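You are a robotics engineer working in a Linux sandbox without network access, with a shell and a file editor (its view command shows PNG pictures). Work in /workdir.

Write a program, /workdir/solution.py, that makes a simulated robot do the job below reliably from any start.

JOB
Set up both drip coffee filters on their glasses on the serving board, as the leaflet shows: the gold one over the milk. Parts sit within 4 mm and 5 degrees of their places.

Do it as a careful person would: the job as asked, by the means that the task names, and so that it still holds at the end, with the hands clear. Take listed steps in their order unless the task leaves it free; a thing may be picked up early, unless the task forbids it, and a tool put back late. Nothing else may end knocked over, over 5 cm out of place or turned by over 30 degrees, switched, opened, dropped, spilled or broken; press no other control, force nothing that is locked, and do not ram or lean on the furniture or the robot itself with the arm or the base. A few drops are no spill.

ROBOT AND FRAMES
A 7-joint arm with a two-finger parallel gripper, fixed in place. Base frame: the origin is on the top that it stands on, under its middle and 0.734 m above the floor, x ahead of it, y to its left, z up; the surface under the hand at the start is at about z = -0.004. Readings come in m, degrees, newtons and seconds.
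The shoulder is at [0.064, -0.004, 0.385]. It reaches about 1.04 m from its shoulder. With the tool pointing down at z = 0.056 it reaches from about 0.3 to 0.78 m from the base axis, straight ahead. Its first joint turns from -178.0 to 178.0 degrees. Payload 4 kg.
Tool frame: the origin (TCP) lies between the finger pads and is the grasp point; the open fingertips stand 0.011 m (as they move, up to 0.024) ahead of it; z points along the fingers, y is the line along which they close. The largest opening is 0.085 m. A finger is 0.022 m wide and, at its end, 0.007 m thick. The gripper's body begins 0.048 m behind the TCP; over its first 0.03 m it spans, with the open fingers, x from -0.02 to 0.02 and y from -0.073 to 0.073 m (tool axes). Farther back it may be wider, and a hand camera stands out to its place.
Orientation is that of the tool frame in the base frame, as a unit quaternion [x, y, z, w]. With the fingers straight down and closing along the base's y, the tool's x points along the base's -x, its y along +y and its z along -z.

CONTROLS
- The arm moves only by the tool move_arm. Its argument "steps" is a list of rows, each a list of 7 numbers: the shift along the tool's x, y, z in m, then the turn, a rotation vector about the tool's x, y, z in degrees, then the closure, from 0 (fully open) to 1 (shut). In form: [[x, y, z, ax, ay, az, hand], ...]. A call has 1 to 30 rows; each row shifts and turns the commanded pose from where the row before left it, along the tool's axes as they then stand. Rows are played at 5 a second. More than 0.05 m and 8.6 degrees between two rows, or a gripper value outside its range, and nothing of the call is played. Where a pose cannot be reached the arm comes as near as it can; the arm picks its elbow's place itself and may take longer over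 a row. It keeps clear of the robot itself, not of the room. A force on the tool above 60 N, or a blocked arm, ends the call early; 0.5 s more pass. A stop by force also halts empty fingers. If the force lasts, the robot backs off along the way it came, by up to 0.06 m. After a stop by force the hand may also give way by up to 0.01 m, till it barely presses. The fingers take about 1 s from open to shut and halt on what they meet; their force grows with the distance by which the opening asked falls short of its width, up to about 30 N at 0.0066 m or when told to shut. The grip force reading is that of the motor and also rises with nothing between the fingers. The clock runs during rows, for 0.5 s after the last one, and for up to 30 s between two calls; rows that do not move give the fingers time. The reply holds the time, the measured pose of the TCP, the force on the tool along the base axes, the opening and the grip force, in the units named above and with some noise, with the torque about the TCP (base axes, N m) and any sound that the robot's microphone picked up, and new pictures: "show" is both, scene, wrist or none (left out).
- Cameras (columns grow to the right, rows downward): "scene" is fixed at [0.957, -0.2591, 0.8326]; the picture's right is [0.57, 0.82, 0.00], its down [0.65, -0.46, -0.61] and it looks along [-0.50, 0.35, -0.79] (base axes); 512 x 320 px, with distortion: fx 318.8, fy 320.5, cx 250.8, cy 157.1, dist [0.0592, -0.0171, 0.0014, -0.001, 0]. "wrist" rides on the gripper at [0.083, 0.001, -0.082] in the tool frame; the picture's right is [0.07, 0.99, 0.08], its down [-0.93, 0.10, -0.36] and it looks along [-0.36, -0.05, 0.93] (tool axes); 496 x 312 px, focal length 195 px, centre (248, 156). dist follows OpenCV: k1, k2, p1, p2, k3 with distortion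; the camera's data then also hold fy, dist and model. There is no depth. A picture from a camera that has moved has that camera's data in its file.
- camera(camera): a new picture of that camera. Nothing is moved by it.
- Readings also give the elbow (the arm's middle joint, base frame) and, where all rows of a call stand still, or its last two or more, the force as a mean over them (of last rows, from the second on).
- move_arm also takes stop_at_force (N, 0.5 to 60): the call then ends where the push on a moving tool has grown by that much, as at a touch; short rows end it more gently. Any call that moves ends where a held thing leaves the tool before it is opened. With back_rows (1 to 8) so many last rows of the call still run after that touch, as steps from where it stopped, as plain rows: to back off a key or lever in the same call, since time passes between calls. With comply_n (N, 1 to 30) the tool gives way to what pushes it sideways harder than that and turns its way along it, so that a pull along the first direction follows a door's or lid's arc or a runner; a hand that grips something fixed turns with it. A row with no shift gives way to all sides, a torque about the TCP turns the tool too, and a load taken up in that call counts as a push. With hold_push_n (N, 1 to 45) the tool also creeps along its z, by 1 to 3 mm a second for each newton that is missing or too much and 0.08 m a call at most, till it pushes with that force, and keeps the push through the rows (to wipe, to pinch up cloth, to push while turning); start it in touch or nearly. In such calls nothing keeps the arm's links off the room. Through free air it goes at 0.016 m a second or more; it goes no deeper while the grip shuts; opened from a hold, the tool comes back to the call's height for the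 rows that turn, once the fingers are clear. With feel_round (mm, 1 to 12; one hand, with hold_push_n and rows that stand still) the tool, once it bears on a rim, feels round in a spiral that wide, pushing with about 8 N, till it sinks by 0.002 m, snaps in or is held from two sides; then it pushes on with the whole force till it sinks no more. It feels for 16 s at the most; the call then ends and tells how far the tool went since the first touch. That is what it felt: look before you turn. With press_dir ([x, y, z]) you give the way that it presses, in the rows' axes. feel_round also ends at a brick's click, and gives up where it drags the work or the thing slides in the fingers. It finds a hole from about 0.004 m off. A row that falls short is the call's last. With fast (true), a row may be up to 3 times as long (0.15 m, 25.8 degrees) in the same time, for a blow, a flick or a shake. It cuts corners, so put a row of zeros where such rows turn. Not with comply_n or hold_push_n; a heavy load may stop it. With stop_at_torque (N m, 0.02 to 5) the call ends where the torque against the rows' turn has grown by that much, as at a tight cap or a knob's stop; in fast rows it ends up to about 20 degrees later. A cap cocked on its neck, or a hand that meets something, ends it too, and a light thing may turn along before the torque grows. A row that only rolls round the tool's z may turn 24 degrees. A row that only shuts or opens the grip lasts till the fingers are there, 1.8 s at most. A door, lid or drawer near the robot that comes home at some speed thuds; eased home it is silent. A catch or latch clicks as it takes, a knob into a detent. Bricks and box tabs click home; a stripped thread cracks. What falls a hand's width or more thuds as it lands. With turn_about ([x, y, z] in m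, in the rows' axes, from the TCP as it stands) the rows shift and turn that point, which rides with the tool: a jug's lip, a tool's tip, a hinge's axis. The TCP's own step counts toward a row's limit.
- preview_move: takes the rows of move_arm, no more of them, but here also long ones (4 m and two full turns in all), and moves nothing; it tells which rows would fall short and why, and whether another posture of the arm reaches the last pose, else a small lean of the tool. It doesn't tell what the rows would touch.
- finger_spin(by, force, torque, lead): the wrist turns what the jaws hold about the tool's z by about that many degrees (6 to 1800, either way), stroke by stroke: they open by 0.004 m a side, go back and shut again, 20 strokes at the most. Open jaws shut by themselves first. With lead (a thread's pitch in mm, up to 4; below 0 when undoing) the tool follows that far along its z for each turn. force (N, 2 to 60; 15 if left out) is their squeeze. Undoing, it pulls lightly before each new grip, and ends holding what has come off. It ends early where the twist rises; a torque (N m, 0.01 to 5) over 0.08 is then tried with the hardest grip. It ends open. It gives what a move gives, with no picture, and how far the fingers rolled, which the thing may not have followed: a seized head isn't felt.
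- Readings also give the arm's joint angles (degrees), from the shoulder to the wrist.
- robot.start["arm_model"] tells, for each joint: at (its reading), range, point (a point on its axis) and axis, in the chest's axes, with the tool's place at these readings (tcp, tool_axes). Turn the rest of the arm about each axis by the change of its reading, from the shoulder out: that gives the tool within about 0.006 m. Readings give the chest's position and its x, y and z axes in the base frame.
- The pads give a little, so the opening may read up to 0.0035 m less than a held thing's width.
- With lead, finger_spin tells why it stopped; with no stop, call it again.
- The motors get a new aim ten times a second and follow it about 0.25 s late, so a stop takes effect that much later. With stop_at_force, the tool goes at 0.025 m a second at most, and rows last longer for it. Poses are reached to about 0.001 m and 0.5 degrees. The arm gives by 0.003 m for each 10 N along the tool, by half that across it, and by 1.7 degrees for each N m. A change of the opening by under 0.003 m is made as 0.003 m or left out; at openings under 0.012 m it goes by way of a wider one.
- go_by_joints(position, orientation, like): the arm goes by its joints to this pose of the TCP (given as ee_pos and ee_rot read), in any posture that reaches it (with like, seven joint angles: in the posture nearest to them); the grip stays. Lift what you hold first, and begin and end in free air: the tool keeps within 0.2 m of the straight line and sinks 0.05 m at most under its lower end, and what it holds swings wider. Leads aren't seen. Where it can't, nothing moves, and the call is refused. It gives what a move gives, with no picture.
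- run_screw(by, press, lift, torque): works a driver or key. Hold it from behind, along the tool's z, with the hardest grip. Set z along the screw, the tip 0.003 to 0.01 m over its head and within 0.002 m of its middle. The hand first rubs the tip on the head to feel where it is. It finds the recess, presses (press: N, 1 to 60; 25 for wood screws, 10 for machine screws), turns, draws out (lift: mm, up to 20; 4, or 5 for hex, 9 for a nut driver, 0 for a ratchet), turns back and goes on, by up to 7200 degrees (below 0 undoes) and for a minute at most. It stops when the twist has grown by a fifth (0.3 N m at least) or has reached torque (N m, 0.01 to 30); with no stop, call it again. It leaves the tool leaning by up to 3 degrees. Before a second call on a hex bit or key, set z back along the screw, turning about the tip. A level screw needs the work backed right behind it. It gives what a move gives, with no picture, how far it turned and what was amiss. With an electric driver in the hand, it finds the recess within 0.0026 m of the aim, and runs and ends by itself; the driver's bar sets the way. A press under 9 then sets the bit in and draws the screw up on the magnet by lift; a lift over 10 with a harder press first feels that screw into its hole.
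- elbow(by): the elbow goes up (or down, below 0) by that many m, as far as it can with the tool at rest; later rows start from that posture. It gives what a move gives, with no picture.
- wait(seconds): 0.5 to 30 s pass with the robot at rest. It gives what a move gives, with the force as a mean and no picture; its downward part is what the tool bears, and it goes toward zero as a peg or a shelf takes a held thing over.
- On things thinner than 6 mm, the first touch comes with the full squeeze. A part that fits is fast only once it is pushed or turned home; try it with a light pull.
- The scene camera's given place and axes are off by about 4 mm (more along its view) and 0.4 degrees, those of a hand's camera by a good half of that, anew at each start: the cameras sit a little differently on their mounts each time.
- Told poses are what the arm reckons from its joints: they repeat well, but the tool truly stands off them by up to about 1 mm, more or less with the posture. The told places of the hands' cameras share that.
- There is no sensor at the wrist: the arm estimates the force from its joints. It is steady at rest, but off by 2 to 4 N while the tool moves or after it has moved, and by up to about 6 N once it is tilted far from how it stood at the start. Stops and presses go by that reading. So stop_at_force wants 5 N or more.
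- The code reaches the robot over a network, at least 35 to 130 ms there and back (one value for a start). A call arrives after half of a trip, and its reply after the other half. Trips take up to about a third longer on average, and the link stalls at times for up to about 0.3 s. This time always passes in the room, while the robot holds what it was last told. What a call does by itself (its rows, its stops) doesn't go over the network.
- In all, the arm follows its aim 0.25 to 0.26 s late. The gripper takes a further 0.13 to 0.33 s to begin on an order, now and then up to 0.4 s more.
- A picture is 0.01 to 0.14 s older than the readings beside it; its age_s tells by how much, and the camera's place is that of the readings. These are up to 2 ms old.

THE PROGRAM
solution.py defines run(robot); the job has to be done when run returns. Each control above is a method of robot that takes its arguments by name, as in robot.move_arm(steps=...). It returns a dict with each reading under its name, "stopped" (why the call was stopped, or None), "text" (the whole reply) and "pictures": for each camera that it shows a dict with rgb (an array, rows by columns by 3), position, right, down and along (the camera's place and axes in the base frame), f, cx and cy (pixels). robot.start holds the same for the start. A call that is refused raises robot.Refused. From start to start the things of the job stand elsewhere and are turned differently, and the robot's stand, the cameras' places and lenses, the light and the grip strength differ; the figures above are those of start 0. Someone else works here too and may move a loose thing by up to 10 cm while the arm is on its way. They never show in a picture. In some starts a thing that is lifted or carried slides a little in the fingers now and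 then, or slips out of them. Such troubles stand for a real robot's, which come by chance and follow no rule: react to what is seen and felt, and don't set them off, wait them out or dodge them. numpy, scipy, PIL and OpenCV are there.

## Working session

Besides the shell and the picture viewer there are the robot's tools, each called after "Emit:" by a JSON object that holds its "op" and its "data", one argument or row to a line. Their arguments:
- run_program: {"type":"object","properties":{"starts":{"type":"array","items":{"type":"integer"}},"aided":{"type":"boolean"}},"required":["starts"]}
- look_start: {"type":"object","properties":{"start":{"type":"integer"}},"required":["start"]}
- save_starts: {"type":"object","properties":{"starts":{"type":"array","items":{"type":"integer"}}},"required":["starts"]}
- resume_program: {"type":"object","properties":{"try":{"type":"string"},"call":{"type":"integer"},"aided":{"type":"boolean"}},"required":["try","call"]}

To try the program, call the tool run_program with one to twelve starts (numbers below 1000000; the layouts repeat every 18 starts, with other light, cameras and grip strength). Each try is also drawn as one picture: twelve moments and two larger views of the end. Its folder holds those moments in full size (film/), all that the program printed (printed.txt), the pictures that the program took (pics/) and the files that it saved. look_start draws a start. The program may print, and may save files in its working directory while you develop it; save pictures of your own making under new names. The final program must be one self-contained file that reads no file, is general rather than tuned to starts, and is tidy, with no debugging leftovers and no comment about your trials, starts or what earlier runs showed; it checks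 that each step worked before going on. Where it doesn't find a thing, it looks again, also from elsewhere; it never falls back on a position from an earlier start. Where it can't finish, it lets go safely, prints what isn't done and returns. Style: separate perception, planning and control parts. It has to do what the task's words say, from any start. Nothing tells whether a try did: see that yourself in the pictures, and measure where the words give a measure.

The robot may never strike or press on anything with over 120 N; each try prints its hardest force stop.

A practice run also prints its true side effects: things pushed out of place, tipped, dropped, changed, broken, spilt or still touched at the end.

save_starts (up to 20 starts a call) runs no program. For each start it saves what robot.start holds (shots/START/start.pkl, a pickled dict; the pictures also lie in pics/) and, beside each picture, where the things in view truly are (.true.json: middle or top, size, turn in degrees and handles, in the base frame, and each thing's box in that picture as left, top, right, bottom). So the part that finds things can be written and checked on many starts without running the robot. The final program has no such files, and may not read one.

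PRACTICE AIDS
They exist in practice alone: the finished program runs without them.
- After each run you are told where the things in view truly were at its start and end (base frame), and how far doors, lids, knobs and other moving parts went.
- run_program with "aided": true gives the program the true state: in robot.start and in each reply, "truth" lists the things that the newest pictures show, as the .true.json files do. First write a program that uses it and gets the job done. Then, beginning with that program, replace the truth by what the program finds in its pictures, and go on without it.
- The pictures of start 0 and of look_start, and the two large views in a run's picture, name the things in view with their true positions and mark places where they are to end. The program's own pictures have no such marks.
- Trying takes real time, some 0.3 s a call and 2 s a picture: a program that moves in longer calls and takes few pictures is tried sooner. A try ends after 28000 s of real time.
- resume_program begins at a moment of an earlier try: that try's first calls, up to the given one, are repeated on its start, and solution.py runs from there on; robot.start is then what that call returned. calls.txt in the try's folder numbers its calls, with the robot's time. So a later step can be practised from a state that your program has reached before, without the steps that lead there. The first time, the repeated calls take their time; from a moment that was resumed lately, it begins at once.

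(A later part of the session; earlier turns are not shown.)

```bash
cd /workdir/dev; cat src/c_search.py
```

```text
CELL = 0.005
WORK_BOARD_SIZE, SERVING_BOARD_SIZE, BOARD_THICKNESS = (0.585, 0.255), (0.229, 0.11), 0.0115


@dataclass(frozen=True, eq=False)
class Board:
    """A level board: the frame in the middle of its top, x along it, and its half length and width."""
    frame: Frame
    half: np.ndarray

    @property
    def corners(self):
        return self.frame(grid((-1, 1), (-1, 1), 0).reshape(4, 3) * np.r_[self.half, 0])

    def outside(self, points):
        """How far the points lie beyond its edges; below zero within them."""
        return (abs(self.frame.inverse()(points)[..., :2]) - self.half).max(-1)


def top_view(views, points):
    """The logarithm of the colour at a 2-D array of points, from the nearest views; NaN where unseen."""
    total, weights = 0.0, 0.0
    for view in views:
        colours, seen = view.colours(points)
        weight = (seen / norm(points - view.told.p, axis=-1) ** 6)[..., None]
        total, weights = total + weight * np.log(colours + 8), weights + weight
    return (total / np.where(weights > 0, weights, np.nan)).astype(np.float32)


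def find_board(views, centre, reach, tint, size):
    """The rectangle of about that size that stands out in the tint on all four sides, or None."""
    plane = grid(spread(reach, CELL), spread(reach, CELL), 0)[:, :, 0]
    image = ndimage.gaussian_filter(top_view(views, centre + plane) @ tint, 0.8, radius=1)
    slope = np.nan_to_num(np.dstack(np.gradient(image)))
    slope = (slope / (norm(slope, axis=2, keepdims=True) + 0.1)).astype(np.float32)
    halves = [np.arange(round(0.44 * length / CELL), round(0.56 * length / CELL) + 1) for length in size]
    best, board = 0.3, None
    for yaw in np.arange(0, 180, 2) * DEG:
        axes = turn(yaw * UP)
        cells = plane @ axes.T / CELL + len(plane) // 2
        turned, sides = sample(slope, cells[..., 1], cells[..., 0]) @ axes[:2, :2].astype(np.float32), []
        for axis in (0, 1):
            lines = ndimage.uniform_filter1d(turned[..., axis], int(0.85 * size[1 - axis] / CELL), 1 - axis)
            sides += [np.array([np.roll(sign * lines, sign * half, axis) for half in halves[axis]]) for sign in (1, -1)]
        score = np.prod([side.max(0).clip(0) for side in sides], 0) ** 0.25
        i, j = np.unravel_index(score.argmax(), score.shape)
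        if score[i, j] > best:
            ends = CELL * np.array([[half[side[:, i, j].argmax()] for side in pair]
                                    for half, pair in zip(halves, (sides[:2], sides[2:]))])
            middle = plane[i, j] + np.r_[ends @ [-0.5, 0.5], 0]
            best, board = score[i, j], Board(Frame(centre + axes @ middle, axes), ends.mean(1))
    return board


def find_work_board(views, centre):
    return find_board(views, at_height(centre, 0.007), 0.7, (1, -0.3, -0.7), WORK_BOARD_SIZE)


def find_serving_board(views, work_board):
    return find_board(views, work_board.frame.p + 0.009 * UP, 0.35, (0.5, -1.2, -0.3), SERVING_BOARD_SIZE)


LEAFLET_WIDTH, LEAFLET_LENGTH, LEAFLET_LEAN = 0.42, 0.3, 28 * DEG


def find_leaflet(views, board):
    """The frame in the middle of the leaflet's lower edge, x to the reader's right, or None."""
    strip = grid(spread(LEAFLET_WIDTH / 2 + 0.04, CELL), spread(0.015, CELL))
    paper = (np.sign(strip[..., 1]) + 1) / 2 * (abs(strip[..., 0]) < LEAFLET_WIDTH / 2)
    pattern = ((paper - paper.mean()) / (paper.var() * paper.size)).astype(np.float32)
    behind = grid(spread(0.4, CELL), board.half[1] + np.arange(-0.01, 0.16, CELL), -BOARD_THICKNESS)[:, :, 0]
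    best, leaflet = 0.15, None
    for yaw in grid((0, 180), spread(12, 1)).sum(-1).ravel() * DEG:
        frame = board.frame.turned(turn(yaw * UP), board.frame.p)
        red = top_view(views, frame(behind))[..., 0]
        if np.isnan(red).mean() < 0.5:
            contrast = cv2.matchTemplate(np.nan_to_num(red, nan=np.nanmean(red)), pattern, cv2.TM_CCORR)
            i, j = np.unravel_index(contrast.argmax(), contrast.shape) + np.array(paper.shape) // 2
            if contrast.max() > best:
                best, leaflet = contrast.max(), Frame(frame(behind[i, j]), frame.R)
    return leaflet


def tilted_axes(tilts):
    """Directions at these angles (degrees) from the upright, about 12 degrees apart."""
    return np.array([np.cos(tilt) * UP + np.sin(tilt) * heading(angle) for tilt in np.radians(tilts)
                     for angle in np.linspace(0, 2 * np.pi, 1 + int(30 * np.sin(tilt)), endpoint=False)])


def best_pose(part, views, shifts, axes):
    """The part at the one of these shifts of its middle and these axes that suits the pictures best."""
    feet = (part.middle + shifts.reshape(-1, 1, 3) - norm(part.middle - part.pose.p) * axes).reshape(-1, 3)
    axes = np.tile(axes, (len(feet) // len(axes), 1))
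    best = edge_scores(part.shape, part.scale, feet, axes, views, coarse=True).argmax()
    return part.moved(Frame(feet[best], swing(UP, axes[best])))


def measure(part, views, floors):
    """A part's pose near its supposed one: level on one of the floor heights, unless it is clearly not."""
    def fitted(guesses, slack):
        return max((fit([guess], views, slack)[0] for guess in guesses), key=lambda found: support(found, views))

    near = spread(0.006, 0.003)
    level = [best_pose(part.moved(Frame(at_height(part.middle, z))), views, grid(near, near, 0), UP[None])
             for z in floors]
    level = fitted(level, RESTING)
    leaning = best_pose(part, views, grid(near, near, near), np.vstack([part.pose.axis, tilted_axes((0, 11, 22))]))
    leaning = fitted([leaning, level], LOOSE)
    off = leaning.tilt > 2.5 * DEG or abs(leaning.middle[2] - level.middle[2]) > 2.5 * MM
    return leaning if off and support(leaning, views) > 1.04 * support(level, views) else level


def measure_held(part, view):
    """A held part's pose: as supposed, unless it has clearly slid or swung between the pads.

    A dish hangs by its wall, so it can also tip about the pinch.
    """
    pads = Frame(view.tool([0, 0, 0.02]), view.tool.R)
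    held = pads.inverse() @ part.pose
    tips, tipping = (spread(8 * DEG, DEG), 0.01) if part.shape is DISH else (0, 0.003)
    slides, results = 0.006 + spread(0.018, 0.001), []
    for doubt, swinging, moves in ((0, 0.003, grid(0, 0, 0, tips, 0, 0)),
                                   (0.08, 0.005, grid(0, 0, slides, tips, 0, 0)),
                                   (0.16, 0.05, grid(spread(0.009, 0.0015), 0, slides, 0, spread(0.5, 0.05), 0))):
        moves = moves.reshape(-1, 6)
        turns = Rotation.from_rotvec(moves[:, 3:])
        feet, axes = pads(turns.apply(held.p) + moves[:, :3]), turns.apply(held.axis) @ pads.R.T
        best = edge_scores(part.shape, part.scale, feet, axes, [view]).argmax()
        found, = fit([part.moved(Frame(feet[best], swing(UP, axes[best])))], [view],
                     (0.0005, 0.0002, 0.0002, tipping, swinging, 1e-4), pads, NARROWING[4:])
        results.append((support(found, [view]) - doubt, found))
    return max(results, key=lambda result: result[0])[1]


def candidates(shape, scale, views, spots, vacant, floors, count=8):
    """The likeliest poses of a shape over the vacant ones of a 2-D array of spots."""
    feet = np.array([spots * [1, 1, 0] + z * UP for z in floors])
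    rims = replace(shape, circles=shape.circles[:2], sides=())
    scores = edge_scores(rims, scale, feet.reshape(-1, 3), UP, views, coarse=True).reshape(feet.shape[:3])
    peaks = (scores == ndimage.maximum_filter(scores, (2 * len(floors), 11, 11))) & (scores > 0) & vacant
    return [Part(shape, Frame(foot), scale) for foot in feet[peaks][np.argsort(-scores[peaks])[:count]]]


GOLD, SILVER = "gold", "silver"


def set_of(part, views):
    """Whether the part belongs to the gold filter or the silver one; the milk goes with the gold."""
    if part.shape.paint is None:
        return GOLD if support(replace(part, shape=MILK), views) > 0.35 else SILVER
    readings = [view.colours(part.ring(*part.shape.paint)[None]) for view in views if view.distance(part) < SIGHT]
    warmth = [np.log((red + 4) / (blue + 4)) for colours, seen in readings for red, _, blue in colours[seen]]
    return GOLD if warmth and np.median(warmth) > 0.52 else SILVER
```

```bash
cd /workdir/dev; cat src/d_scene.py
```

```text
STACK = {shape.name: shape for shape in (SEAT, GLASS, DISH, CHAMBER, PRESS, LID)}
KEYS = [(metal, name) for name in STACK for metal in (GOLD, SILVER)]
RESTS_ON = {"glass": ("seat", -0.2), "dish": ("glass", 75.8), "chamber": ("dish", 7.9),
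            "press": ("chamber", 24), "lid": ("chamber", 49.9)}
SEAT_SPACING, SLAB_THICKNESS = 111, 9.2
CHAMBER_MOUTH = (22, 55.7)


def shape_of(key):
    return MILK_GLASS if key == (GOLD, "glass") else STACK[key[1]]


def base_of(key):
    return key[0], RESTS_ON[key[1]][0]


def is_there(part, views, surely=False):
    """Whether the pictures bear out a part that was known, or, with surely, prove one that wasn't."""
    least = 0.25 if part.shape.name == "glass" else 0.33 if part.shape is PRESS else 0.45
    return support(part, views) > least * (1.3 if surely else 1)


class Scene:
    """What is known of the work place. Parts go by keys such as ("gold", "dish"), in the leaflet's order."""

    def __init__(self, work_board, serving_board, leaflet):
        self.work_board, self.serving_board, self.leaflet = work_board, serving_board, leaflet
        self.scale, self.level = 2 * serving_board.half[0] / SERVING_BOARD_SIZE[0], work_board.frame.p[2]
        self.parts = {}

    @property
    def floors(self):
        """The heights of the table, the work board and the serving board."""
        return self.level + np.array([-BOARD_THICKNESS, 0, SLAB_THICKNESS * MM * self.scale])

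    def floors_at(self, point):
        """The heights on which something near that point could lie level."""
        work, serving = self.work_board.outside(point), self.serving_board.outside(point)
        return self.floors[[work > -0.02, work < 0.03, serving < 0.03]]

    def spots(self, margin, step=0.004):
        """A 2-D array of points over the work board and a margin around it."""
        spots = self.work_board.frame(grid(*(spread(half + margin, step) for half in self.work_board.half), 0)[:, :, 0])
        return spots * [1, 1, 0] + self.level * UP

    def room(self, points):
        """The level distance from the points to the nearest part."""
        return np.min([norm((points - part.middle)[..., :2], axis=-1) - part.radius
                       for part in self.parts.values() if part.shape is not SEAT], 0, initial=1.0)

    def missing(self):
        return [key for key in KEYS if key not in self.parts]

    def place_of(self, key):
        """Where the part's foot belongs, or None while what it rests on isn't in place."""
        if not self.in_place(base_of(key)):
            return None
        return self.parts[base_of(key)].point(RESTS_ON[key[1]][1])

    def in_place(self, key):
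        part = self.parts.get(key)
        if part is None or part.shape is SEAT:
            return part is not None
        place = self.place_of(key)
        return (place is not None and norm((part.pose.p - place)[:2]) < 3.5 * MM
                and abs(part.pose.p[2] - place[2]) < 2.5 * MM and part.tilt < 4 * DEG)

    def undone(self):
        return [key for key in KEYS if key[1] in RESTS_ON and not self.in_place(key)]

    def chamber_around(self, part):
        return next((other for other in self.parts.values() if part.shape is PRESS and other.shape is CHAMBER
                     and norm(other.middle - part.middle) < 0.025), None)

    def is_covered(self, part):
        return self.chamber_around(part) is not None or any(
            other.shape is not PRESS and other.middle[2] > part.middle[2] and norm((other.middle - part.middle)[:2]) < 0.02
            for other in self.parts.values())

    def views_of(self, part, views):
        """The views that are near the part, with what stands in front of it blanked out."""
        views, chamber = [view for view in views if view.distance(part) < SIGHT], self.chamber_around(part)
        if chamber is not None:
            return [view.through(chamber.ring(*CHAMBER_MOUTH)) for view in views]
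        others = [other for other in self.parts.values() if other is not part and other.shape.paint]
        return [view.without([other for other in others if view.distance(other) < view.distance(part)])
                for view in views]

    def gauge(self, views):
        """Takes the parts' size and the work board's height from the parts that are plainest to see."""
        heights = self.level + spread(0.018, 0.006)
        parts = [part for shape, count in ((CHAMBER, 2), (LID, 1))
                 for part in candidates(shape, self.scale, views, self.spots(0), True, heights, count)]
        parts = fit(parts, views, LEVEL, calibrate=True)
        self.scale, self.level = parts[0].scale, np.median([part.pose.p[2] for part in parts])

    def calibrate(self, views, felt_level):
        """Adjusts the camera's mount and the parts' size until all views agree with the board's height as felt."""
        rise, self.level = felt_level - self.level, felt_level
        views[0].mount.error[:3] += rise * UP @ views[0].told.R
        standing = [part.moved(Frame(at_height(part.middle, felt_level))) for part in self.parts.values()
                    if part.tilt < 3 * DEG and abs(part.pose.p[2] + rise - felt_level) < 4 * MM]
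        self.scale = fit(standing, views, RESTING, calibrate=True)[0].scale
        self.parts.clear()
        self.search(views)

    def find_seats(self, views):
        """Measures the serving board's two rings. The leaflet puts the gold filter on the reader's left."""
        board, around = find_serving_board(views, self.work_board), spread(0.016, 0.002)
        if board is None:
            return
        along = board.frame.R[:, 0]
        step = along * np.sign(along @ self.leaflet.R[:, 0]) * SEAT_SPACING * MM * self.scale
        rings = [Part(SEAT, Frame(at_height(board.frame.p + side * step, self.floors[2])), self.scale)
                 for side in (-0.5, 0.5)]
        left, right = fit([best_pose(ring, views, grid(around, around, 0), UP[None]) for ring in rings], views, RESTING)
        if is_there(left, views) and is_there(right, views) and abs(norm(right.middle - left.middle) - norm(step)) < 3 * MM:
            self.serving_board, self.parts[GOLD, "seat"], self.parts[SILVER, "seat"] = board, left, right

    def search(self, views, margin=0.1):
        """Looks for the missing parts at their places, then on and around the work board, the plainest first."""
        if any(name == "seat" for _, name in self.missing()):
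            self.find_seats(views)
        for key in self.undone():
            if key not in self.parts and self.place_of(key) is not None:
                self.parts[key] = Part(shape_of(key), Frame(self.place_of(key)), self.scale)
                self.measure(key, views)
        spots = self.spots(margin)
        for shape in (CHAMBER, DISH, LID, MILK_GLASS, PRESS, GLASS):
            if shape in map(shape_of, self.missing()):
                vacant = self.room(spots) > 0.012
                self.admit(candidates(shape, self.scale, views, spots, vacant, self.floors[:2]), views)

    def admit(self, guesses, views):
        """Takes the best of some guesses for the missing parts that they match."""
        found = []
        for guess in guesses:
            seen = self.views_of(guess, views)
            part = measure(guess, seen, self.floors_at(guess.middle))
            found.append((support(part, seen) - 0.2 * part.tilt, part, seen))
        for _, part, seen in sorted(found, key=lambda entry: -entry[0]):
            key = set_of(part, seen), part.shape.name
            if key not in self.parts and shape_of(key) is part.shape and self.room(part.middle) > 0.012:
                if is_there(part, seen):
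                    self.parts[key] = part

    def measure(self, key, views):
        """Measures a part anew, or forgets it if it isn't near where it was."""
        part, seen = self.parts[key], self.views_of(self.parts[key], views)
        del self.parts[key]
        place = self.place_of(key) if key[1] in RESTS_ON else None
        near_place = place is not None and norm(part.pose.p - place) < 0.02
        if seen:
            part = measure(part, seen, place[2:] if near_place else self.floors_at(part.middle))
            if is_there(part, seen, surely=True) and (part.shape is SEAT or set_of(part, seen) == key[0]):
                self.parts[key] = part

    def review(self, views):
        """Measures anew each part that the views should show but don't."""
        for key, part in list(self.parts.items()):
            near = [view for view in views if view.distance(part) < 0.8 * SIGHT and not self.is_covered(part)]
            seen = [view for view in self.views_of(part, near) if share_in_view(part, view) > 0.6]
            if seen and not is_there(part, seen):
                self.measure(key, seen)
```

```bash
cd /workdir/dev; cat src/e_planning.py; cat src/f_control.py
```

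```text
# ======================================================================================
# Planning
# ======================================================================================

def pointing(yaw, direction=-UP):
    """Tool axes with the fingers along direction and the camera's side toward yaw."""
    return swing(-UP, direction) @ turn(yaw * UP) @ np.diag([1.0, -1.0, -1.0])


def yaw_of(pose):
    return bearing(swing(pose.axis, -UP) @ pose.R[:, 0])


class Kinematics:
    """What the arm can reach, and how its joints go along a path."""

    MAX_ROLL = 135 * DEG

    def __init__(self, start):
        model = start["arm_model"]
        chest = Frame(np.array(start["chest position"]), np.array(start["chest axes"]).T)
        self.at, self.limits, self.tool = np.radians(model["at"]), np.radians(model["range"]), tool_pose(start)
        self.points, self.axes = chest(model["point"]), unit(np.array(model["axis"]) @ chest.R.T)
        self.shoulder = at_height(self.points[0], self.points[1][2])
        self.upper, self.fore = norm(self.points[3] - self.points[1]), norm(self.points[5] - self.points[3])
        self.hand = norm(self.tool.p - self.points[5])
        self.far, self.near = (np.sqrt(self.upper ** 2 + self.fore ** 2 + 2 * self.upper * self.fore * np.cos(bend))
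                               for bend in self.limits[3] + [18 * DEG, -3 * DEG])

    def wrist(self, pose):
        return pose.p - self.hand * pose.axis - self.shoulder

    def roll(self, pose):
        """The hand's turn away from the middle of the last joint's range."""
        return wrap(yaw_of(pose) - bearing(self.wrist(pose)))

    def shortfall(self, pose):
        """The level shift that would bring the pose within reach."""
        wrist = self.wrist(pose)
        out = norm(wrist[:2])
        least, most = (np.sqrt(max(limit ** 2 - wrist[2] ** 2, 0.2 ** 2)) for limit in (self.near, self.far))
        return heading(bearing(wrist)) * (np.clip(out, least, most) - out)

    def within_reach(self, pose):
        return pose.shifted(self.shortfall(pose))

    def reaches(self, pose):
        return norm(self.shortfall(pose)) < 1e-6 and abs(self.roll(pose)) < self.MAX_ROLL

    def between(self, start, goal, step, angle, eased=False):
        """Poses from start to goal, at most step and angle apart, that turn the hand the way it can."""
        spin = wrap(bearing(self.wrist(goal)) - bearing(self.wrist(start))) + self.roll(goal) - self.roll(start)
        lean = Rotation.from_matrix((turn(spin * UP) @ start.R).T @ goal.R).as_rotvec()
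        length = max(norm(goal.p - start.p) / step, (abs(spin) + norm(lean)) / angle)
        shares = np.linspace(0, 1, int(length * (1.5 if eased else 1)) + 2)[1:]
        if eased:
            shares = shares ** 2 * (3 - 2 * shares)
        poses = [Frame(start.p + t * (goal.p - start.p), turn(t * spin * UP) @ start.R @ turn(t * lean))
                 for t in shares]
        ends = self.shortfall(start), self.shortfall(goal)
        return [self.within_reach(pose).shifted((t - 1) * ends[0] - t * ends[1]) for pose, t in zip(poses, shares)]

    def forward(self, joints):
        moved, points, axes = Frame(np.zeros(3)), [], []
        for point, axis, change in zip(self.points, self.axes, joints - self.at):
            points.append(moved(point))
            axes.append(moved.R @ axis)
            moved = moved.turned(turn(axes[-1] * change), points[-1])
        return moved @ self.tool, np.array(points), np.array(axes)

    def track(self, joints, poses):
        """The joints after the least motion through the poses, or None if one runs out or the elbow sinks."""
        for start, goal in zip(poses, poses[1:]):
            for pose in self.between(start, goal, 0.03, 8 * DEG):
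                for _ in range(3):
                    tool, points, axes = self.forward(joints)
                    jacobian = np.vstack([np.cross(axes, tool.p - points).T, 0.3 * axes.T])
                    error = np.r_[pose.p - tool.p, 0.3 * cv2.Rodrigues(pose.R @ tool.R.T)[0].ravel()]
                    joints = joints + jacobian.T @ np.linalg.solve(jacobian @ jacobian.T + 1e-5 * np.eye(6), error)
                room = np.minimum(joints - self.limits[:, 0], self.limits[:, 1] - joints)
                if np.delete(room, 3).min() < 5 * DEG or points[3][2] < self.shoulder[2] - 0.02:
                    return None
        return joints

    def plain_posture(self, pose):
        """Rough joint angles for the pose with the elbow straight up."""
        wrist = self.wrist(pose)
        cosine = (wrist @ wrist - self.upper ** 2 - self.fore ** 2) / (2 * self.upper * self.fore)
        bend = np.arccos(np.clip(cosine, -1, 1))
        pitch = angle_between(wrist, UP) - np.arctan2(self.fore * np.sin(bend), self.upper + self.fore * np.cos(bend))
        return np.array([bearing(wrist), pitch, 0, bend, 0, np.pi - pitch - bend, self.roll(pose)])


@dataclass(frozen=True, eq=False)
class Solid:
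    """A box about a frame's origin, widened in x and y by `radius`: a block or a cylinder."""
    frame: Frame
    half: tuple
    radius: float = 0.0

    def distance(self, points):
        over = abs(self.frame.inverse()(points)) - self.half
        across = norm(over[:, :2].clip(0), axis=1) + over[:, :2].max(1).clip(None, 0) - self.radius
        return np.hypot(across.clip(0), over[:, 2].clip(0)) + np.maximum(across, over[:, 2]).clip(None, 0)


ROBOT_STAND = [Solid(Frame(np.array([0.02, 0.04, 0.085])), (0.11, 0.17, 0.015)),
               Solid(Frame(np.array([0.0, 0.0, 0.035])), (0, 0, 0.035), 0.12),
               Solid(Frame(np.array([0.06, 0.0, 0.27])), (0, 0, 0.17), 0.06),
               Solid(Frame(np.array([-0.02, 0.14, 0.6])), (0, 0, 0.5), 0.04)]


def solids_of(parts):
    return [Solid(Frame(part.point(height / 2), part.pose.R), (0, 0, part.size(height / 2)), part.size(radius))
            for part in parts for radius, height in part.shape.hull if height > 0]


def clearance(points, solids):
    return min((solid.distance(points).min() for solid in solids), default=np.inf)


def hand_points(opening, lens):
    """Points on the hand's surface, camera and wrist included, in the tool frame."""
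    boxes = [(lens - [0.04, 0.018, 0.035], lens + [0.023, 0.018, 0.008]),
             ([0.03, -0.048, -0.175], [0.085, 0.048, -0.135]), ([-0.068, -0.02, -0.135], [-0.04, 0.02, -0.08])]
    blocks = np.array([*hand_blocks(opening)] + [np.stack(np.meshgrid(*zip(*box)), -1).reshape(8, 3) for box in boxes])
    halfway = (blocks[:, :, None] + blocks[:, None]).reshape(-1, 3) / 2
    wrist = [0.047 * heading(angle) + z * UP for angle in np.arange(12) * 30 * DEG for z in (-0.1, -0.18, -0.27, -0.36)]
    return np.unique(np.vstack([halfway, wrist]).round(4), axis=0)


def route(kinematics, start, goal, body, solids, margin=0.02):
    """Waypoints that take `body` (points in the tool frame) from start to goal, as low as is safe."""
    def gap(a, b):
        return clearance(np.vstack([pose(body) for pose in kinematics.between(a, b, 0.015, 8 * DEG)]), solids)

    if gap(start, goal) >= min(margin, *(clearance(pose(body), solids) - MM for pose in (start, goal))):
        return [goal]
    for top in max(start.p[2], goal.p[2]) + np.arange(0, 0.3, 0.015):
        over = [kinematics.within_reach(Frame(at_height(pose.p, top), pose.R)) for pose in (start, goal)]
        if gap(*over) >= margin:
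            return over + [goal]
    return None


@dataclass(frozen=True)
class Grip:
    """Where a shape is held, in nominal mm: the height and width there, how far the fingertips go past
    that spot, how much wider the jaws stand to come and to go, and how far the hand may lean (degrees)."""
    height: float
    width: float
    depth: float
    coming: float
    going: float
    lean: float


GRIPS = {GLASS: Grip(81, 60, 25, 18, 14, 35), CHAMBER: Grip(55, 55.5, 25, 18, 14, 35),
         PRESS: Grip(21, 11, 9, 16, 5, 22), LID: Grip(22.5, 15, 5.5, 16, 12, 35),
         DISH: Grip(17, 3, 7, 10, 4, 0)}
DISH_WALL_RADIUS = 41
DISH_ENTRY_LEAN = 22 * DEG


def grasps(part):
    """All ways to take a part, each as (tool pose, how far the hand leans off the part's axis)."""
    grip, axis = GRIPS[part.shape], part.pose.axis
    ahead = part.size(grip.depth) - fingertip(part.size(grip.width))
    for angle in np.arange(0, 360, 10) * DEG:
        across = swing(UP, axis) @ heading(angle)
        if part.shape is DISH:
            spot = part.point(grip.height) + part.size(DISH_WALL_RADIUS) * across
            fingers = -np.cos(DISH_ENTRY_LEAN) * axis - np.sin(DISH_ENTRY_LEAN) * across
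            for side in (np.cross(axis, across), np.cross(across, axis)):
                yield Frame(spot + ahead * fingers, np.column_stack([side, np.cross(fingers, side), fingers])), 0.0
        else:
            for lean in np.arange(-35, 36, 5) * DEG:
                fingers = turn(across * lean) @ -axis
                axes = np.column_stack([np.cross(across, fingers), across, fingers])
                yield Frame(part.point(grip.height) + ahead * fingers, axes), abs(lean)


def carried_to(tool, held, foot):
    """The tool pose, turned as little as possible, that stands the held pose upright at foot."""
    return tool.turned(swing(held.axis, UP), held.p).shifted(foot - held.p)


# ======================================================================================
# Control
# ======================================================================================

class Trouble(Exception):
    """A step didn't work."""


class Dropped(Trouble):
    """The held part left the fingers."""


class Blocked(Trouble):
    """The hand met something or couldn't get there."""


class Arm:
    """Moves the tool through poses in the base frame, works the jaws and takes pictures."""

    def __init__(self, robot):
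        self.robot, self.reply = robot, robot.start
        self.kinematics, self.mount = Kinematics(robot.start), Mount()
        first = View(robot.start, self.mount)
        self.lens = first.tool.inverse() @ first.told
        self.opening = FULL_OPENING

    @property
    def pose(self):
        return tool_pose(self.reply)

    @property
    def joints(self):
        return np.radians(self.reply["joint angles"])

    @property
    def width(self):
        return self.reply["gripper_width"]

    def _play(self, motions, look=False, **options):
        closure = float(np.clip(1 - self.opening / FULL_OPENING, 0, 1))
        rows = [[*map(float, motion), closure] for motion in motions]
        for first in range(0, len(rows), 30):
            show = "wrist" if look and first + 30 >= len(rows) else "none"
            self.reply = self.robot.move_arm(steps=rows[first:first + 30], show=show, **options)
            stopped = self.reply["stopped"]
            if stopped and "left the tool" in stopped:
                raise Dropped("it slipped out of the fingers")
            if stopped or "out of reach" in self.reply["text"]:
                raise Blocked(stopped or "out of reach")
        return View(self.reply, self.mount) if look else None

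    def move(self, waypoints, speed=0.22, look=False, **options):
        """Goes through the waypoints; with look, returns the view from the last."""
        poses, motions = [self.pose, *waypoints], []
        for start, goal in zip(poses, poses[1:]):
            leg = []
            for pose in self.kinematics.between(start, goal, speed / 5, 8 * DEG, eased=not options):
                shift, spin = pose.p - start.p, Rotation.from_matrix(start.R.T @ pose.R).as_rotvec()
                count = int(max(norm(shift) / 0.049, norm(spin) / (8.5 * DEG))) + 1
                leg += [np.r_[shift @ start.R @ turn(spin * k / count), spin / DEG] / count for k in range(count)]
                start = pose
            if motions and len(motions) + len(leg) > 28:
                self._play(motions, **options)
                motions = []
            motions += leg
        return self._play(motions + [np.zeros(6)] * 2, look, **options)

    def feel(self, goal, speed, force):
        """Goes toward goal until it touches something; tells whether it got there untouched."""
        try:
            self.move([goal], speed, stop_at_force=force)
        except Blocked:
            return False
        return True

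    def jaws(self, opening, look=False):
        self.opening = opening
        return self._play([np.zeros(6)] * 2, look)

    def look(self):
        return self._play([np.zeros(6)], look=True)

    def straighten(self):
        """Brings the elbow up and unwinds the wrist without moving the tool's place."""
        like = np.degrees(self.kinematics.plain_posture(self.pose))
        self.reply = self.robot.go_by_joints(position=self.reply["ee_pos"], orientation=self.reply["ee_rot"],
                                             like=[float(angle) for angle in like])
```

```bash
cd /workdir/dev; cat aided1.py; cat rec.py; cat common.py; cat show.py; cat tdet.py; cat thand.py; cat trev.py
```

```text
SHP={'glass':GLASS,'dish':DISH,'chamber':CHAMBER,'press':PRESS,'lid':LID}
def run(robot):
    arm=Arm(robot); K=arm.kinematics; T={}
    def truth():
        for _,_,r in robot.log:
            for t in r.get('truth',[]): T[t['name']]=t
        return T
    sc=robot.start['pictures']['scene']; aim=sc['position']-sc['along']*sc['position'][2]/sc['along'][2]
    a=bearing(aim-K.shoulder)
    robot.tag='over'
    arm.move([Frame(at_height(arm.pose.p,0.38),arm.pose.R)])
    for r in(0.33,0.53):
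        arm.move([Frame(at_height(K.shoulder+r*heading(a),0.38),pointing(a))],look=True)
    truth()
    W=T['coffee work board']; B=Frame(np.array(W['centre']),turn(W['yaw']*DEG*UP)); zt=W['foot_top_z'][0]
    S=T['serving board']; s=S['size'][0]/0.2288; SB=Frame(at_height(S['centre'],S['centre'][2]+0.001),turn(S['yaw']*DEG*UP))
    fixed=ROBOT_STAND+[Solid(Frame(np.array([0,0,zt-.5])),(3,3,.5)),Solid(B,np.array(W['size'])/2),Solid(SB.shifted(-.005*UP),(.1144*s,.055*s,.005))]
    def solids():
        L=T.get('leaflet'); F=Frame(np.array(L['centre']),turn(L['yaw']*DEG*UP)) if L else Frame(B([0,.265,.128]),B.R)
        return fixed+[Solid(F@Frame(np.array([0,-.026,0]),turn([-28*DEG,0,0]))@Frame(np.array([0,.03,0])),(.21 if L else .27,.03,.15))]
    parts={}
    def travel(goal,held=None,look=True,speed=.22):
        body=np.vstack([hand_points(o,arm.lens.p) for o in ([arm.width] if held is not None else np.linspace(arm.opening,arm.width,3))])
        if held is not None: body=np.vstack([body,held])
        w=route(K,arm.pose,goal,body,solids()+solids_of(parts.values()),0.012 if held is not None else .02)
        if w is None: raise Trouble('no route')
        if K.track(arm.joints,[arm.pose]+w) is None:
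            print('posture bad',np.degrees(arm.joints))
            arm.move([K.within_reach(Frame(at_height(arm.pose.p,.28),arm.pose.R))]); arm.straighten(); print(np.degrees(arm.joints))
            w=route(K,arm.pose,goal,body,solids()+solids_of(parts.values()))
        return arm.move(w,speed,look=look)
    def lookpose(target,z,yaws,leans=(0,)):
        best=None
        for yaw in yaws:
            for l in np.arange(-30,31,5)*DEG:
                az=bearing(target-K.shoulder); R=pointing(yaw,unit(-UP+np.tan(l)*heading(az)))
                P=Frame(at_height(target,z),R)
                if not K.reaches(P): continue
                c=abs(l)*3+abs(wrap(yaw-yaws[0]))
                if (best is None or c<best[0]) and clearance(P(hand_points(.085,arm.lens.p)),solids()+solids_of(parts.values()))>.015: best=(c,P)
        return best[1]
    robot.tag='survey'; ex=B.R[:,0]*np.sign(B.R[:,0]@(B.p-K.shoulder)); front=bearing(-B.R[:,1]); V=[]
    sp=np.array([0,10,-10,20,-20,30,-30,45,-45,60,-60,90,-90])*DEG
    for x in(.24,.1,-.04,-.18): V.append(travel(lookpose(B.p+x*ex,.2,bearing(ex)+sp)))
    for x in(-.2,0,.2): V.append(travel(lookpose(B.p+x*ex,.2,front+sp)))
    truth()
    for n,t in T.items():
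        if n.split()[-1] in SHP:
            sh=SHP[n.split()[-1]]; parts[n]=Part(sh,Frame(np.array(t['centre'])-UP*sh.hull[-1][1]*MM*s/2),s)
    robot.tag='seats'; az=bearing(SB.p-K.shoulder); sg=np.sign(K.roll(arm.pose)); C=[]
    for ro in(110,0,-110): C.append(travel(lookpose(SB.p,.12,az+sg*ro*DEG+sp)))
    seats=[Part(SEAT,Frame(SB([x*s,0,0])),s) for x in(-.055,.055)]
    flat=[n for n in parts if T[n]['tilt']==0]
    out=fit(seats+[parts[n] for n in flat],V+C,LEVEL,calibrate=True); seats=out[:2]
    print('cal',arm.mount.error*1000,round(out[0].scale,4),round(s,4),'seat z',[(q.pose.p[2]-SB.p[2])*1000 for q in seats])
    robot.tag='touch'; arm.opening=0.012
    P=lookpose(SB.p,.08,az+sp); travel(P,look=False); zs=np.mean([q.pose.p[2] for q in seats])
    arm.feel(Frame(at_height(P.p,zs+.024+.008),P.R),.025,8)
    print('pre',arm.pose.p[2]-.024-zs,arm.reply['ft_force'])
    arm.feel(Frame(at_height(P.p,zs+.024-.008),P.R),.005,6)
    print('touch',round((arm.pose.p[2]-.024-zs)*1000,2),arm.reply['ft_force'],arm.reply['stopped'])
    for k in range(4):
        arm._play([[0,0,-.0007,0,0,0]]+[np.zeros(6)]*3); print('   up',round((arm.pose.p[2]-.024-zs)*1000,2),arm.reply.get('mean force'))
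    arm.move([P]); arm.opening=FULL_OPENING
    dz=np.mean([T[n]['centre'][2]-q.middle[2] for n,q in zip(flat,out[2:])]); print('dz truth',round(dz*1000,2))
    arm.mount.error[:3]+=arm.lens.R.T@(-dz*UP); s=out[0].scale
    seats=[q.moved(q.pose.shifted(dz*UP)) for q in seats]
    def measure(n,views):
        t=truth()[n]; sh=parts[n].shape; best=[]
        for a in (np.arange(8)*45*DEG if t['tilt']>2 else [0]):
            R=turn(heading(a)*t['tilt']*DEG); q,=fit([Part(sh,Frame(np.array(t['centre'])-R[:,2]*sh.hull[-1][1]*MM*s/2,R),s)],views,LOOSE if t['tilt']>0 else (.02,.02,.0002,1e-4,1e-4,1e-4))
            best.append((support(q,views),q))
        parts[n]=max(best,key=lambda b:b[0])[1]; return parts[n]
    for n in list(parts): measure(n,V)
    fixed+=solids_of(seats)
    below=list(seats); REST={GLASS:0,DISH:81.6-5.5,CHAMBER:8.5,PRESS:23.7,LID:55.7-6.3}
    def rep(tag,n,q,v):
        t=truth()[n]; print('  ',tag,'fit-true',(q.middle-t['centre'])*1000,'tilt',round(q.tilt/DEG,1),t['tilt'],'sup',round(support(q,[v]),2),'true in hand',arm.pose.inverse()(t['centre'])*1000,'w',arm.width,arm.reply['grasp_force'],'F',arm.reply['ft_force'])
    def job(n,i):
        part=parts[n]; sh=part.shape; g=GRIPS[sh]; foot=below[i].point(REST[sh]); entry=below[i].point(below[i].shape.hull[-1][1])[2]
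        op=min(FULL_OPENING,part.size(g.width)+g.coming*MM); back=part.size(sh.hull[-1][1]-g.height+g.depth)+.02
        for look in range(3):
            t=truth()[n]
            if norm(part.middle-t['centre'])>.006:
                print('  MOVED',(part.middle-t['centre'])*1000,t['tilt'])
                if t['tilt']>40 or t['centre'][2]<-.05: return
                robot.tag='refind '+n; c=np.array(t['centre']); arm.opening=.085
                part=measure(n,[travel(lookpose(c,c[2]+.12,bearing(c-K.shoulder)+r*DEG+sp)) for r in(-40,40)])
            others=solids()[:4]+solids()[7:]+solids_of([q for m,q in parts.items() if m!=n]); body=hand_points(op,arm.lens.p); cand=[]
            o2=solids()[:4]+solids()[-1:]+solids_of([q for m,q in parts.items() if m!=n and norm((q.pose.p-foot)[:2])>.01])
            for P,lean in grasps(part):
                if K.reaches(P) and K.reaches(P.shifted(-back*P.axis)): cand.append((lean*4+angle_between(P.axis,-UP)+.3*abs(K.roll(P))**2,P))
            cand.sort(key=lambda c:c[0]); best=(1e9,None)
            for c,P in cand:
                if c>best[0]: break
                gap=min(clearance(P(body),others),clearance(P.shifted(-back*P.axis)(body),others))
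                if clearance(P(body),solids()[4:7])<.002: continue
                c+=150*max(0,.015-gap)+(100 if gap<.002 else 0)
                if c<best[0]: best=(c,P,gap)
            _,P,gap=best; arm.opening=op; robot.tag='hover '+n
            v=travel(P.shifted(-back*P.axis))
            if norm(part.middle-truth()[n]['centre'])<=.006: break
        new=measure(n,[v]); P=P.turned(swing(part.pose.axis,new.pose.axis),part.pose.p).shifted(new.pose.p-part.pose.p); part=new
        print(n,'gap',round(gap,3),'roll',round(K.roll(P)/DEG),'lean',round(angle_between(P.axis,-UP)/DEG),np.degrees(arm.joints).round()); rep('hover',n,part,v)
        robot.tag='down '+n
        arm.move([P.shifted(-(back-.01)*P.axis)]); ok=arm.feel(P,.025,8)
        if not ok: print('  touched',(arm.pose.p-P.p)*1000,arm.reply['ft_force'])
        robot.tag='shut '+n; v=arm.jaws(0,True); del parts[n]
        try:
            q,=fit([part],[v]); rep('shut',n,q,v); H=arm.pose.inverse()@q.pose
            robot.tag='lift '+n; v=arm.move([K.within_reach(arm.pose.shifted(.03*UP))],.08,look=True)
            if sh is DISH: q=max((fit([part.moved(arm.pose@H.turned(turn([d*DEG,0,0]),np.array([0,0,.02])))],[v])[0] for d in(-10,-5,0,5,10)),key=lambda q:support(q,[v]))
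            else: q,=fit([part.moved(arm.pose@H)],[v])
            rep('lift',n,q,v); H=arm.pose.inverse()@q.pose
            G0=carried_to(arm.pose,q.pose,foot); cand=[]; b2=hand_points(arm.width+g.going*MM,arm.lens.p); up=(entry+.012-foot[2])*UP
            for a in np.arange(0,360,10)*DEG:
                G=G0.turned(turn(a*UP),foot)
                if K.reaches(G) and K.reaches(G.shifted(up)): cand.append((.3*K.roll(G)**2+.3*abs(wrap(a))+150*max(0,.025-clearance(G(b2),o2)),G))
            G=min(cand,key=lambda c:c[0])[1]
            robot.tag='carry '+n; v=travel(G.shifted(up),arm.pose.inverse()(q.hull),speed=.15)
            q,=fit([part.moved(arm.pose@H)],[v]); rep('above',n,q,v)
            if norm(q.middle-T[n]['centre'])>.0025:
                parts[n]=q; q=measure(n,[v]); del parts[n]; rep('above2',n,q,v)
            H=arm.pose.inverse()@q.pose
            G=carried_to(arm.pose,q.pose,foot); robot.tag='set '+n
            arm.move([G.shifted(up-.006*UP)],.05); ok=arm.feel(G.shifted(-(.005 if sh is PRESS else .0005)*UP),.012,6)
            v=arm.look(); q,=fit([part.moved(arm.pose@H)],[v]); rep('set',n,q,v); print('   free',ok,'tool-goal',(arm.pose.p-G.p)*1000,'part-goal',(q.pose.p-foot)*1000)
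            robot.tag='release '+n; arm.jaws(arm.width+g.going*MM)
            arm.move([arm.pose.shifted(back*(-arm.pose.axis if sh is DISH else UP))],.06)
        finally: parts[n]=part
        parts[n]=part.moved(Frame(foot)); arm.opening=.085; robot.tag='check '+n
        v=arm.move([K.within_reach(arm.pose.shifted(.02*UP))],.03,look=True); q=measure(n,[v]); t=T[n]
        print('   placed',(q.pose.p-foot)*1000,'true',(np.array(t['centre'])-part.moved(Frame(foot)).middle)*1000,t['tilt'])
        if sh is not PRESS: below[i]=q
    for kind in SHP:
        for i in(0,1):
            n=('milk glass','plain glass')[i] if kind=='glass' else ('gold','silver')[i]+' filter '+kind
            for attempt in range(3):
                try: job(n,i); break
                except Trouble as e:
                    print('  TROUBLE',n,e,robot.tag,arm.reply.get('heard'),arm.pose.p*1000,truth()[n]); robot.tag='lost '+n
                    arm.jaws(.085); arm.move([K.within_reach(arm.pose.shifted(.06*UP))],look=True)
    arm.move([K.within_reach(arm.pose.shifted(.1*UP))])

# ---- dev recorder ----
import pickle as _pickle, time as _time, traceback as _tb
class _Rec:
    def __init__(s,robot):
        s._r=robot; s.start=robot.start; s.Refused=robot.Refused; s.log=[('start',{},robot.start)]; s.tag=None
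    def __getattr__(s,name):
        def call(**kw):
            try: r=getattr(s._r,name)(**kw)
            except s.Refused as e:
                s.log.append((name,kw,{'refused':str(e)})); raise
            r['tag']=s.tag; s.log.append((name,kw,r)); return r
        return call
_run=run
_out=[]
def print(*a):
    _out.append(f'[{len(_rec.log)-1}] '+' '.join(str(x) for x in a))
def run(robot):
    global _rec
    _rec=_Rec(robot); np.set_printoptions(suppress=True,linewidth=200,precision=2); t=_time.process_time()
    try: _run(_rec)
    except Exception: print('CRASH',_tb.format_exc())
    finally:
        print('cpu',round(_time.process_time()-t))
        _pickle.dump(_rec.log,open('log.pkl','wb')); open('out.txt','w').write('\n'.join(_out)+'\n')
import os
os.environ.setdefault('OMP_NUM_THREADS','1');os.environ.setdefault('OPENBLAS_NUM_THREADS','1')
import glob,time,pickle,sys
from viz import sheet
for _f in sorted(glob.glob('/workdir/dev/src/[a-y]_*.py')): exec(compile(open(_f).read(),_f,'exec'))
cv2.setNumThreads(1)
np.set_printoptions(suppress=True,linewidth=200,precision=3)
SH={'glass':GLASS,'dish':DISH,'chamber':CHAMBER,'press':PRESS,'lid':LID}
def draw(part,view,n=300,half=None,pts=True):
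    half=half or max(part.radius*1.5,part.size(part.shape.hull[-1][1])*.8)
    u=np.array(view.project(part.middle)); r=half*view.f/max(view.camera.inverse()(part.middle)[2],.02); s=n/(2*r)
    M=np.array([[s,0,n/2-s*u[0]],[0,s,n/2-s*u[1]]])
    im=cv2.warpAffine(view.rgb,M,(n,n),flags=cv2.INTER_CUBIC).clip(0,255).astype('u1')
    P,_,f=outline(part.shape,part.scale,part.pose.p[None],part.pose.axis,view,0.8)
    a,b=view.pixels(P); k=f&(sample(view.free,a,b)>.99)
    if pts:
      for x,y in zip(a[k],b[k]): cv2.circle(im,(int((x*s+M[0,2])*16),int((y*s+M[1,2])*16)),12,(255,0,0),-1,cv2.LINE_AA,4)
    return im
def true_part(t,s):
    sh=SH[t['name'].split()[-1]]
    return Part(sh,Frame(np.array(t['centre'])-UP*sh.hull[-1][1]*MM*s/2),s)
def runpath(s): return sorted(glob.glob(f'/workdir/runs/00[678]_start{s}'))[-1]
def load(s): return pickle.load(open((runpath(s) if isinstance(s,int) else '/workdir/runs/'+s)+'/log.pkl','rb'))
def true_scale(L):
    return np.mean([t['size'][0] for _,_,r in L for t in r.get('truth',[]) if t['name']=='serving board'][:1])/0.2288
def first_truth(L,upto=14):
    T={}
    for _,_,r in L[:upto]:
        for t in r.get('truth',[]): T.setdefault(t['name'],t)
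    for _,_,r in L:
        for t in r.get('truth',[]): T.setdefault(t['name'],t)
    return T
def mount_of(s):
    m=Mount(); m.error=pickle.load(open('/workdir/dev/mounts.pkl','rb'))[s].copy(); return m
def nameof(key): return (('milk' if key[0]==GOLD else 'plain')+' glass') if key[1]=='glass' else key[0]+' filter '+key[1]
def keyof(n): return (GOLD if n[:4] in('gold','milk') else SILVER,n.split()[-1])
from common import *
# usage: show.py run a-b,c [run ...]
ims=[];lab=[]
A=sys.argv[1:]
for s,rg in zip(A[::2],A[1::2]):
  L=load(int(s) if s.isdigit() else s)
  for part in rg.split(','):
   a=[int(x) for x in part.split('-')]
   for i in range(a[0],min(a[-1]+1,len(L))):
    n,k,r=L[i]
    if 'ee_pos' not in r: print(i,n,str(r.get('text',r))[:150]); continue
    P=tool_pose(r)
    print(i,r.get('tag'),len(k.get('steps',[])),(P.p*1000).round(1),'yaw',round(yaw_of(P)/DEG),'lean',round(angle_between(P.axis,-UP)/DEG),'w',r['gripper_width'],r['ft_force'],(r.get('stopped') or '')[:50],r.get('heard') or '')
    if 'wrist' in r['pictures']: ims.append(r['pictures']['wrist']['rgb']); lab.append(f"{i} {r.get('tag')}")
sheet(ims,3,labels=lab,scale=.8)
from common import *
np.set_printoptions(precision=1)
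for s in range(int(sys.argv[1]),18,2):
    L=load(s); m=Mount(); T=first_truth(L); sc=true_scale(L); t=time.time()
    O,V,C=([View(r,m) for _,_,r in L if r.get('tag')==g and 'wrist' in r['pictures']] for g in('over','survey','seats'))
    B=find_work_board(O+V,np.array(T['serving board']['centre'])); S=Scene(B,find_serving_board(O,B),find_leaflet(O,B))
    S.gauge(V+C); s0=S.scale; l0=S.level; S.search(V+C)
    S.calibrate(V+C,[r['ee_pos'][2] for _,_,r in L if r.get('tag')=='touch' and r['stopped']][0]-fingertip(.012)-.0093*sc); ok=S.find_seats(C)
    o=[]
    for k,p in S.parts.items():
        W=S.views_of(p,V+C,k); tt=T[nameof(k)]; e=norm(p.middle-tt['centre'])*1000
        if e>1.6 or p.tilt>.01 or tt['tilt'] or k==(SILVER,'glass'): o.append(f"{k[0][0]}{k[1]} e{e:.1f} t{p.tilt/DEG:.0f}/{tt['tilt']} {support(p,W):.2f}")
    a,b=(q.pose.p for q in S.seats.values())
    print(s,ok,f'scale {100*(s0/sc-1):.1f} {100*(S.scale/sc-1):.1f} dl {1000*(l0-S.level):.1f} seat {norm(a-b)/sc*1000:.1f}',((a+b)/2-T['serving board']['centre'])[:2]*1000,(m.error-mount_of(s).error)*1000,'MISSING' if S.missing() else '',*S.missing(),'|'.join(o),round(time.time()-t))
    pickle.dump((m.error,S.scale,S.level),open(f'/tmp/cal{s}.pkl','wb'))
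from common import *
np.set_printoptions(precision=1)
def centred(part,tool):
    h=tool.inverse()@part.pose
    if part.shape is DISH: return h.shifted([-h.p[0],0,0])
    g=h(part.size(GRIPS[GLASS if part.shape.name=='glass' else part.shape].height)*UP)
    h=h.turned(swing(h.axis,unit(h.axis*[1,0,1])),g); return h.shifted([0,-h.p[1],0])
E={}
for s in range(18):
    L=load(s); m=Mount(); m.error,sc,lev=pickle.load(open(f'/tmp/cal{s}.pkl','rb')); H=None
    for i,(n,k,r) in enumerate(L):
        tag=(r.get('tag') or 'x').split(' ',1)
        if tag[0] not in('hover','shut','lift','carry','set') or 'wrist' not in r['pictures']: continue
        t=[t for t in r['truth'] if t['name']==tag[1]]
        if not t: continue
        t=t[0]; v=View(r,m); sh=shape_of(keyof(tag[1]))
        if tag[0]=='hover':
            H=None; part=None
            if t['tilt']: continue
            part=replace(true_part(t,sc),shape=sh); z=lev if abs(part.pose.p[2]-lev)<.005 else lev-.0115
            q=part=measure(part,[v],[z])
        elif part is None or r['gripper_width']<.001: continue
        elif tag[0]=='shut': H=centred(part,v.tool); q=part.moved(v.tool@H)
        elif tag[0]=='set' and sh is PRESS: continue
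        else:
            q=measure_held(part.moved(v.tool@H),v)
        e=(q.middle-t['centre'])*1000; e[:2]=e[:2]@turn(yaw_of(v.tool)*UP)[:2,:2]; row=[*e,q.tilt/DEG-t['tilt'],support(q,[v])*10]
        E.setdefault((sh.name,tag[0]),[]).append(row)
        if tag[0]!='shut' and (norm(e)>2.2 or abs(row[3])>3): print(s,i,*tag,np.array(row))
for k,v in E.items():
  if k[1]=='carry' or k[0]=='dish': print(k,np.mean(v,0),np.std(v,0)[:4],np.min(v,0)[4].round(1))
# review/measure statistics on the logged check and hover views
from common import *
np.set_printoptions(precision=2)
A={};F={};P={}
for s in range(int(sys.argv[1]),18,2):
    L=load(s); m=Mount(); m.error,sc,lev=pickle.load(open(f'/tmp/cal{s}.pkl','rb')); T0=first_truth(L); T=dict(T0)
    def brd(n): return Board(Frame(at_height(T[n]['centre'],lev),turn(T[n]['yaw']*DEG*UP)),np.array(T[n]['size'][:2])/2)
    S=Scene(brd('coffee work board'),brd('serving board'),brd('leaflet').frame); S.scale=sc; S.level=lev
    S.find_seats([View(r,m) for _,_,r in L if r.get('tag') in('survey','seats') and 'wrist' in r['pictures']]); assert len(S.parts)==2,s
    for i,(n,k,r) in enumerate(L):
        for t in r.get('truth',[]): T[t['name']]=t
        tag=(r.get('tag') or 'x').split(' ',1)
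        if tag[0] not in('hover','check','carry') or 'wrist' not in r['pictures']: continue
        v=View(r,m)
        for nm,t in T.items():
            if nm.split()[-1] in SH: S.parts[keyof(nm)]=replace(true_part(t,sc),shape=shape_of(keyof(nm)))
        if tag[0]=='carry': v=v.without([S.parts.pop(keyof(tag[1]))])
        for key,p in S.parts.items():
            if (p.shape is SEAT or not T[nameof(key)]['tilt']) and v.distance(p)<.8*SIGHT and not S.is_covered(p):
                w=S.views_of(p,[v])
                if share_in_view(p,w[0])>.6: A.setdefault(key[1]+('M' if p.shape is MILK_GLASS else ''),[]).append(support(p,w))
            if p.shape is not SEAT and tag[0]=='check' and i%2:
                g=replace(true_part(T0[nameof(key)],sc),shape=p.shape)
                if norm(g.middle-p.middle)>.05 and v.distance(g)<.8*SIGHT:
                    w=S.views_of(g,[v])
                    if share_in_view(g,w[0])>.6: F.setdefault(key[1],[]).append([support(g,w),support(measure(g,w,S.floors_at(g.middle)),w)])
        if tag[0]=='check':
            key=keyof(tag[1]); p=S.parts[key]; w=S.views_of(p,[v]); q=measure(p,w,[p.pose.p[2]])
            P.setdefault(key[1],[]).append([support(q,w),norm(q.middle-p.middle)*1000,abs(q.tilt/DEG-T[tag[1]]['tilt'])])
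pickle.dump((A,F,P),open(f'/tmp/rev{sys.argv[1]}.pkl','wb'))
```

View /workdir/start0/pics/000_scene.png

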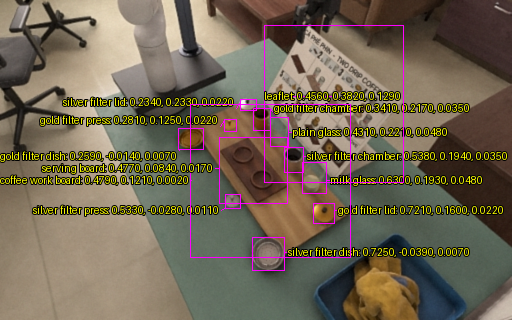

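```bash
cd /workdir/dev; python show.py 0 1-34 | cut -c1-140; cat ../runs/006_start0/out.txt 2>/dev/null | head -30; ls ../runs
```

```text
1 over 4 [386.9 352.2 380.3] yaw 180 lean 0 w 0.0853 [-1.0, 1.1, -0.3]  
2 over 30 [378.5  89.8 380.6] yaw 16 lean 0 w 0.0853 [-1.4, 1.3, -0.5]  
3 over 3 [378.2  89.3 380.5] yaw 16 lean 0 w 0.0853 [-1.1, 1.1, -0.3]  
4 over 9 [570.4 143.  378.5] yaw 16 lean 0 w 0.0853 [-1.1, 1.3, 0.3]  
5 survey 10 [718.2 108.7 199.7] yaw -3 lean 0 w 0.0853 [-0.2, 1.1, 0.4]  
6 survey 7 [578.8 116.7 200.4] yaw -3 lean 0 w 0.0853 [0.2, 0.1, 0.0]  
7 survey 7 [439.5 123.3 200.2] yaw -3 lean 0 w 0.0853 [1.0, 1.8, 1.3]  
8 survey 7 [299.  130.  199.8] yaw -3 lean 0 w 0.0853 [1.0, 0.8, 0.2]  
9 survey 19 [279.2 131.6 199.3] yaw -93 lean 0 w 0.0853 [-0.3, 1.3, 0.6]  
10 survey 9 [478.8 121.2 200.1] yaw -93 lean 0 w 0.0853 [-0.3, 0.3, 0.6]  
11 survey 9 [678.7 111.2 199.4] yaw -93 lean 0 w 0.0853 [-0.9, -0.3, 0.9]  
12 seats 10 [476.8  83.  121.1] yaw -99 lean 0 w 0.0853 [0.4, 1.2, 1.0]  
13 seats 23 [477.3  84.8 119.8] yaw 11 lean 0 w 0.0853 [-0.8, 0.6, 1.1]  
14 seats 23 [477.7  84.2 119.7] yaw 121 lean 0 w 0.0853 [-0.6, 0.2, 0.5]  
15 touch 23 [477.2  84.   79.3] yaw 11 lean 0 w 0.0117 [0.1, 0.8, 0.1]  
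16 touch 8 [477.   83.5  52. ] yaw 11 lean 0 w 0.0117 [0.1, 0.6, 1.8]  
17 touch 19 [477.7  83.4  40.9] yaw 12 lean 0 w 0.0117 [0.1, 0.7, 1.3] stopped in row 17: the force on the tool changed b 
18 touch 4 [477.6  83.3  40.9] yaw 12 lean 0 w 0.0117 [0.2, 0.9, 1.5]  
19 touch 4 [477.7  83.6  41.9] yaw 12 lean 0 w 0.0117 [0.1, 0.9, 1.2]  
20 touch 4 [477.8  83.6  43. ] yaw 12 lean 0 w 0.0117 [0.1, 1.0, 1.3]  
21 touch 4 [477.7  83.2  43.7] yaw 12 lean 0 w 0.0117 [0.3, 0.8, 0.8]  
22 touch 4 [476.4  84.3  80.1] yaw 11 lean 0 w 0.0117 [0.3, 0.8, 0.5]  
23 hover milk glass 13 [629.9 193.4 127.4] yaw 20 lean 0 w 0.0785 [-0.3, 0.9, 0.9]  
24 down milk glass 3 [629.9 193.4 118. ] yaw 20 lean 0 w 0.0785 [-0.6, 0.8, 0.3]  
25 down milk glass 10 [630.  193.2  81.5] yaw 20 lean 0 w 0.0785 [0.1, 1.8, 0.7]  
26 shut milk glass 2 [630.1 193.2  81.7] yaw 20 lean 0 w 0.0601 [0.4, 2.0, 0.7]  
27 lift milk glass 5 [630.5 193.1 112. ] yaw 20 lean 0 w 0.0601 [-0.3, 0.9, -1.9]  
28 carry milk glass 20 [421.4  87.3 113.2] yaw 20 lean 1 w 0.0601 [0.0, 0.6, -1.0]  
29 set milk glass 3 [421.7  87.5 105.9] yaw 20 lean 0 w 0.0601 [-0.6, 0.9, -1.0]  
30 set milk glass 8 [421.8  86.6  92.7] yaw 20 lean 0 w 0.0601 [-0.3, 1.0, -0.6]  
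31 set milk glass 1 [421.9  86.7  92.8] yaw 20 lean 0 w 0.0601 [-0.5, 1.1, -0.4]  
32 release milk glass 2 [421.9  86.7  92.8] yaw 20 lean 0 w 0.0741 [-0.7, 0.6, 0.5]  
33 release milk glass 8 [421.8  86.7 138.6] yaw 20 lean 0 w 0.0741 [0.3, -1.0, 1.0]  
34 check milk glass 7 [421.5  86.6 159. ] yaw 20 lean 0 w 0.0853 [-0.6, 0.7, 0.5]  
002_start6
003_start0
004_start0
005_start6
006_start14
006_start6
007_start1
007_start2
007_start3
007_start4
007_start5
007_start7
007_start8
007_start9
008_start0
008_start10
008_start11
008_start12
008_start13
008_start15
008_start16
008_start17
009_start0
```

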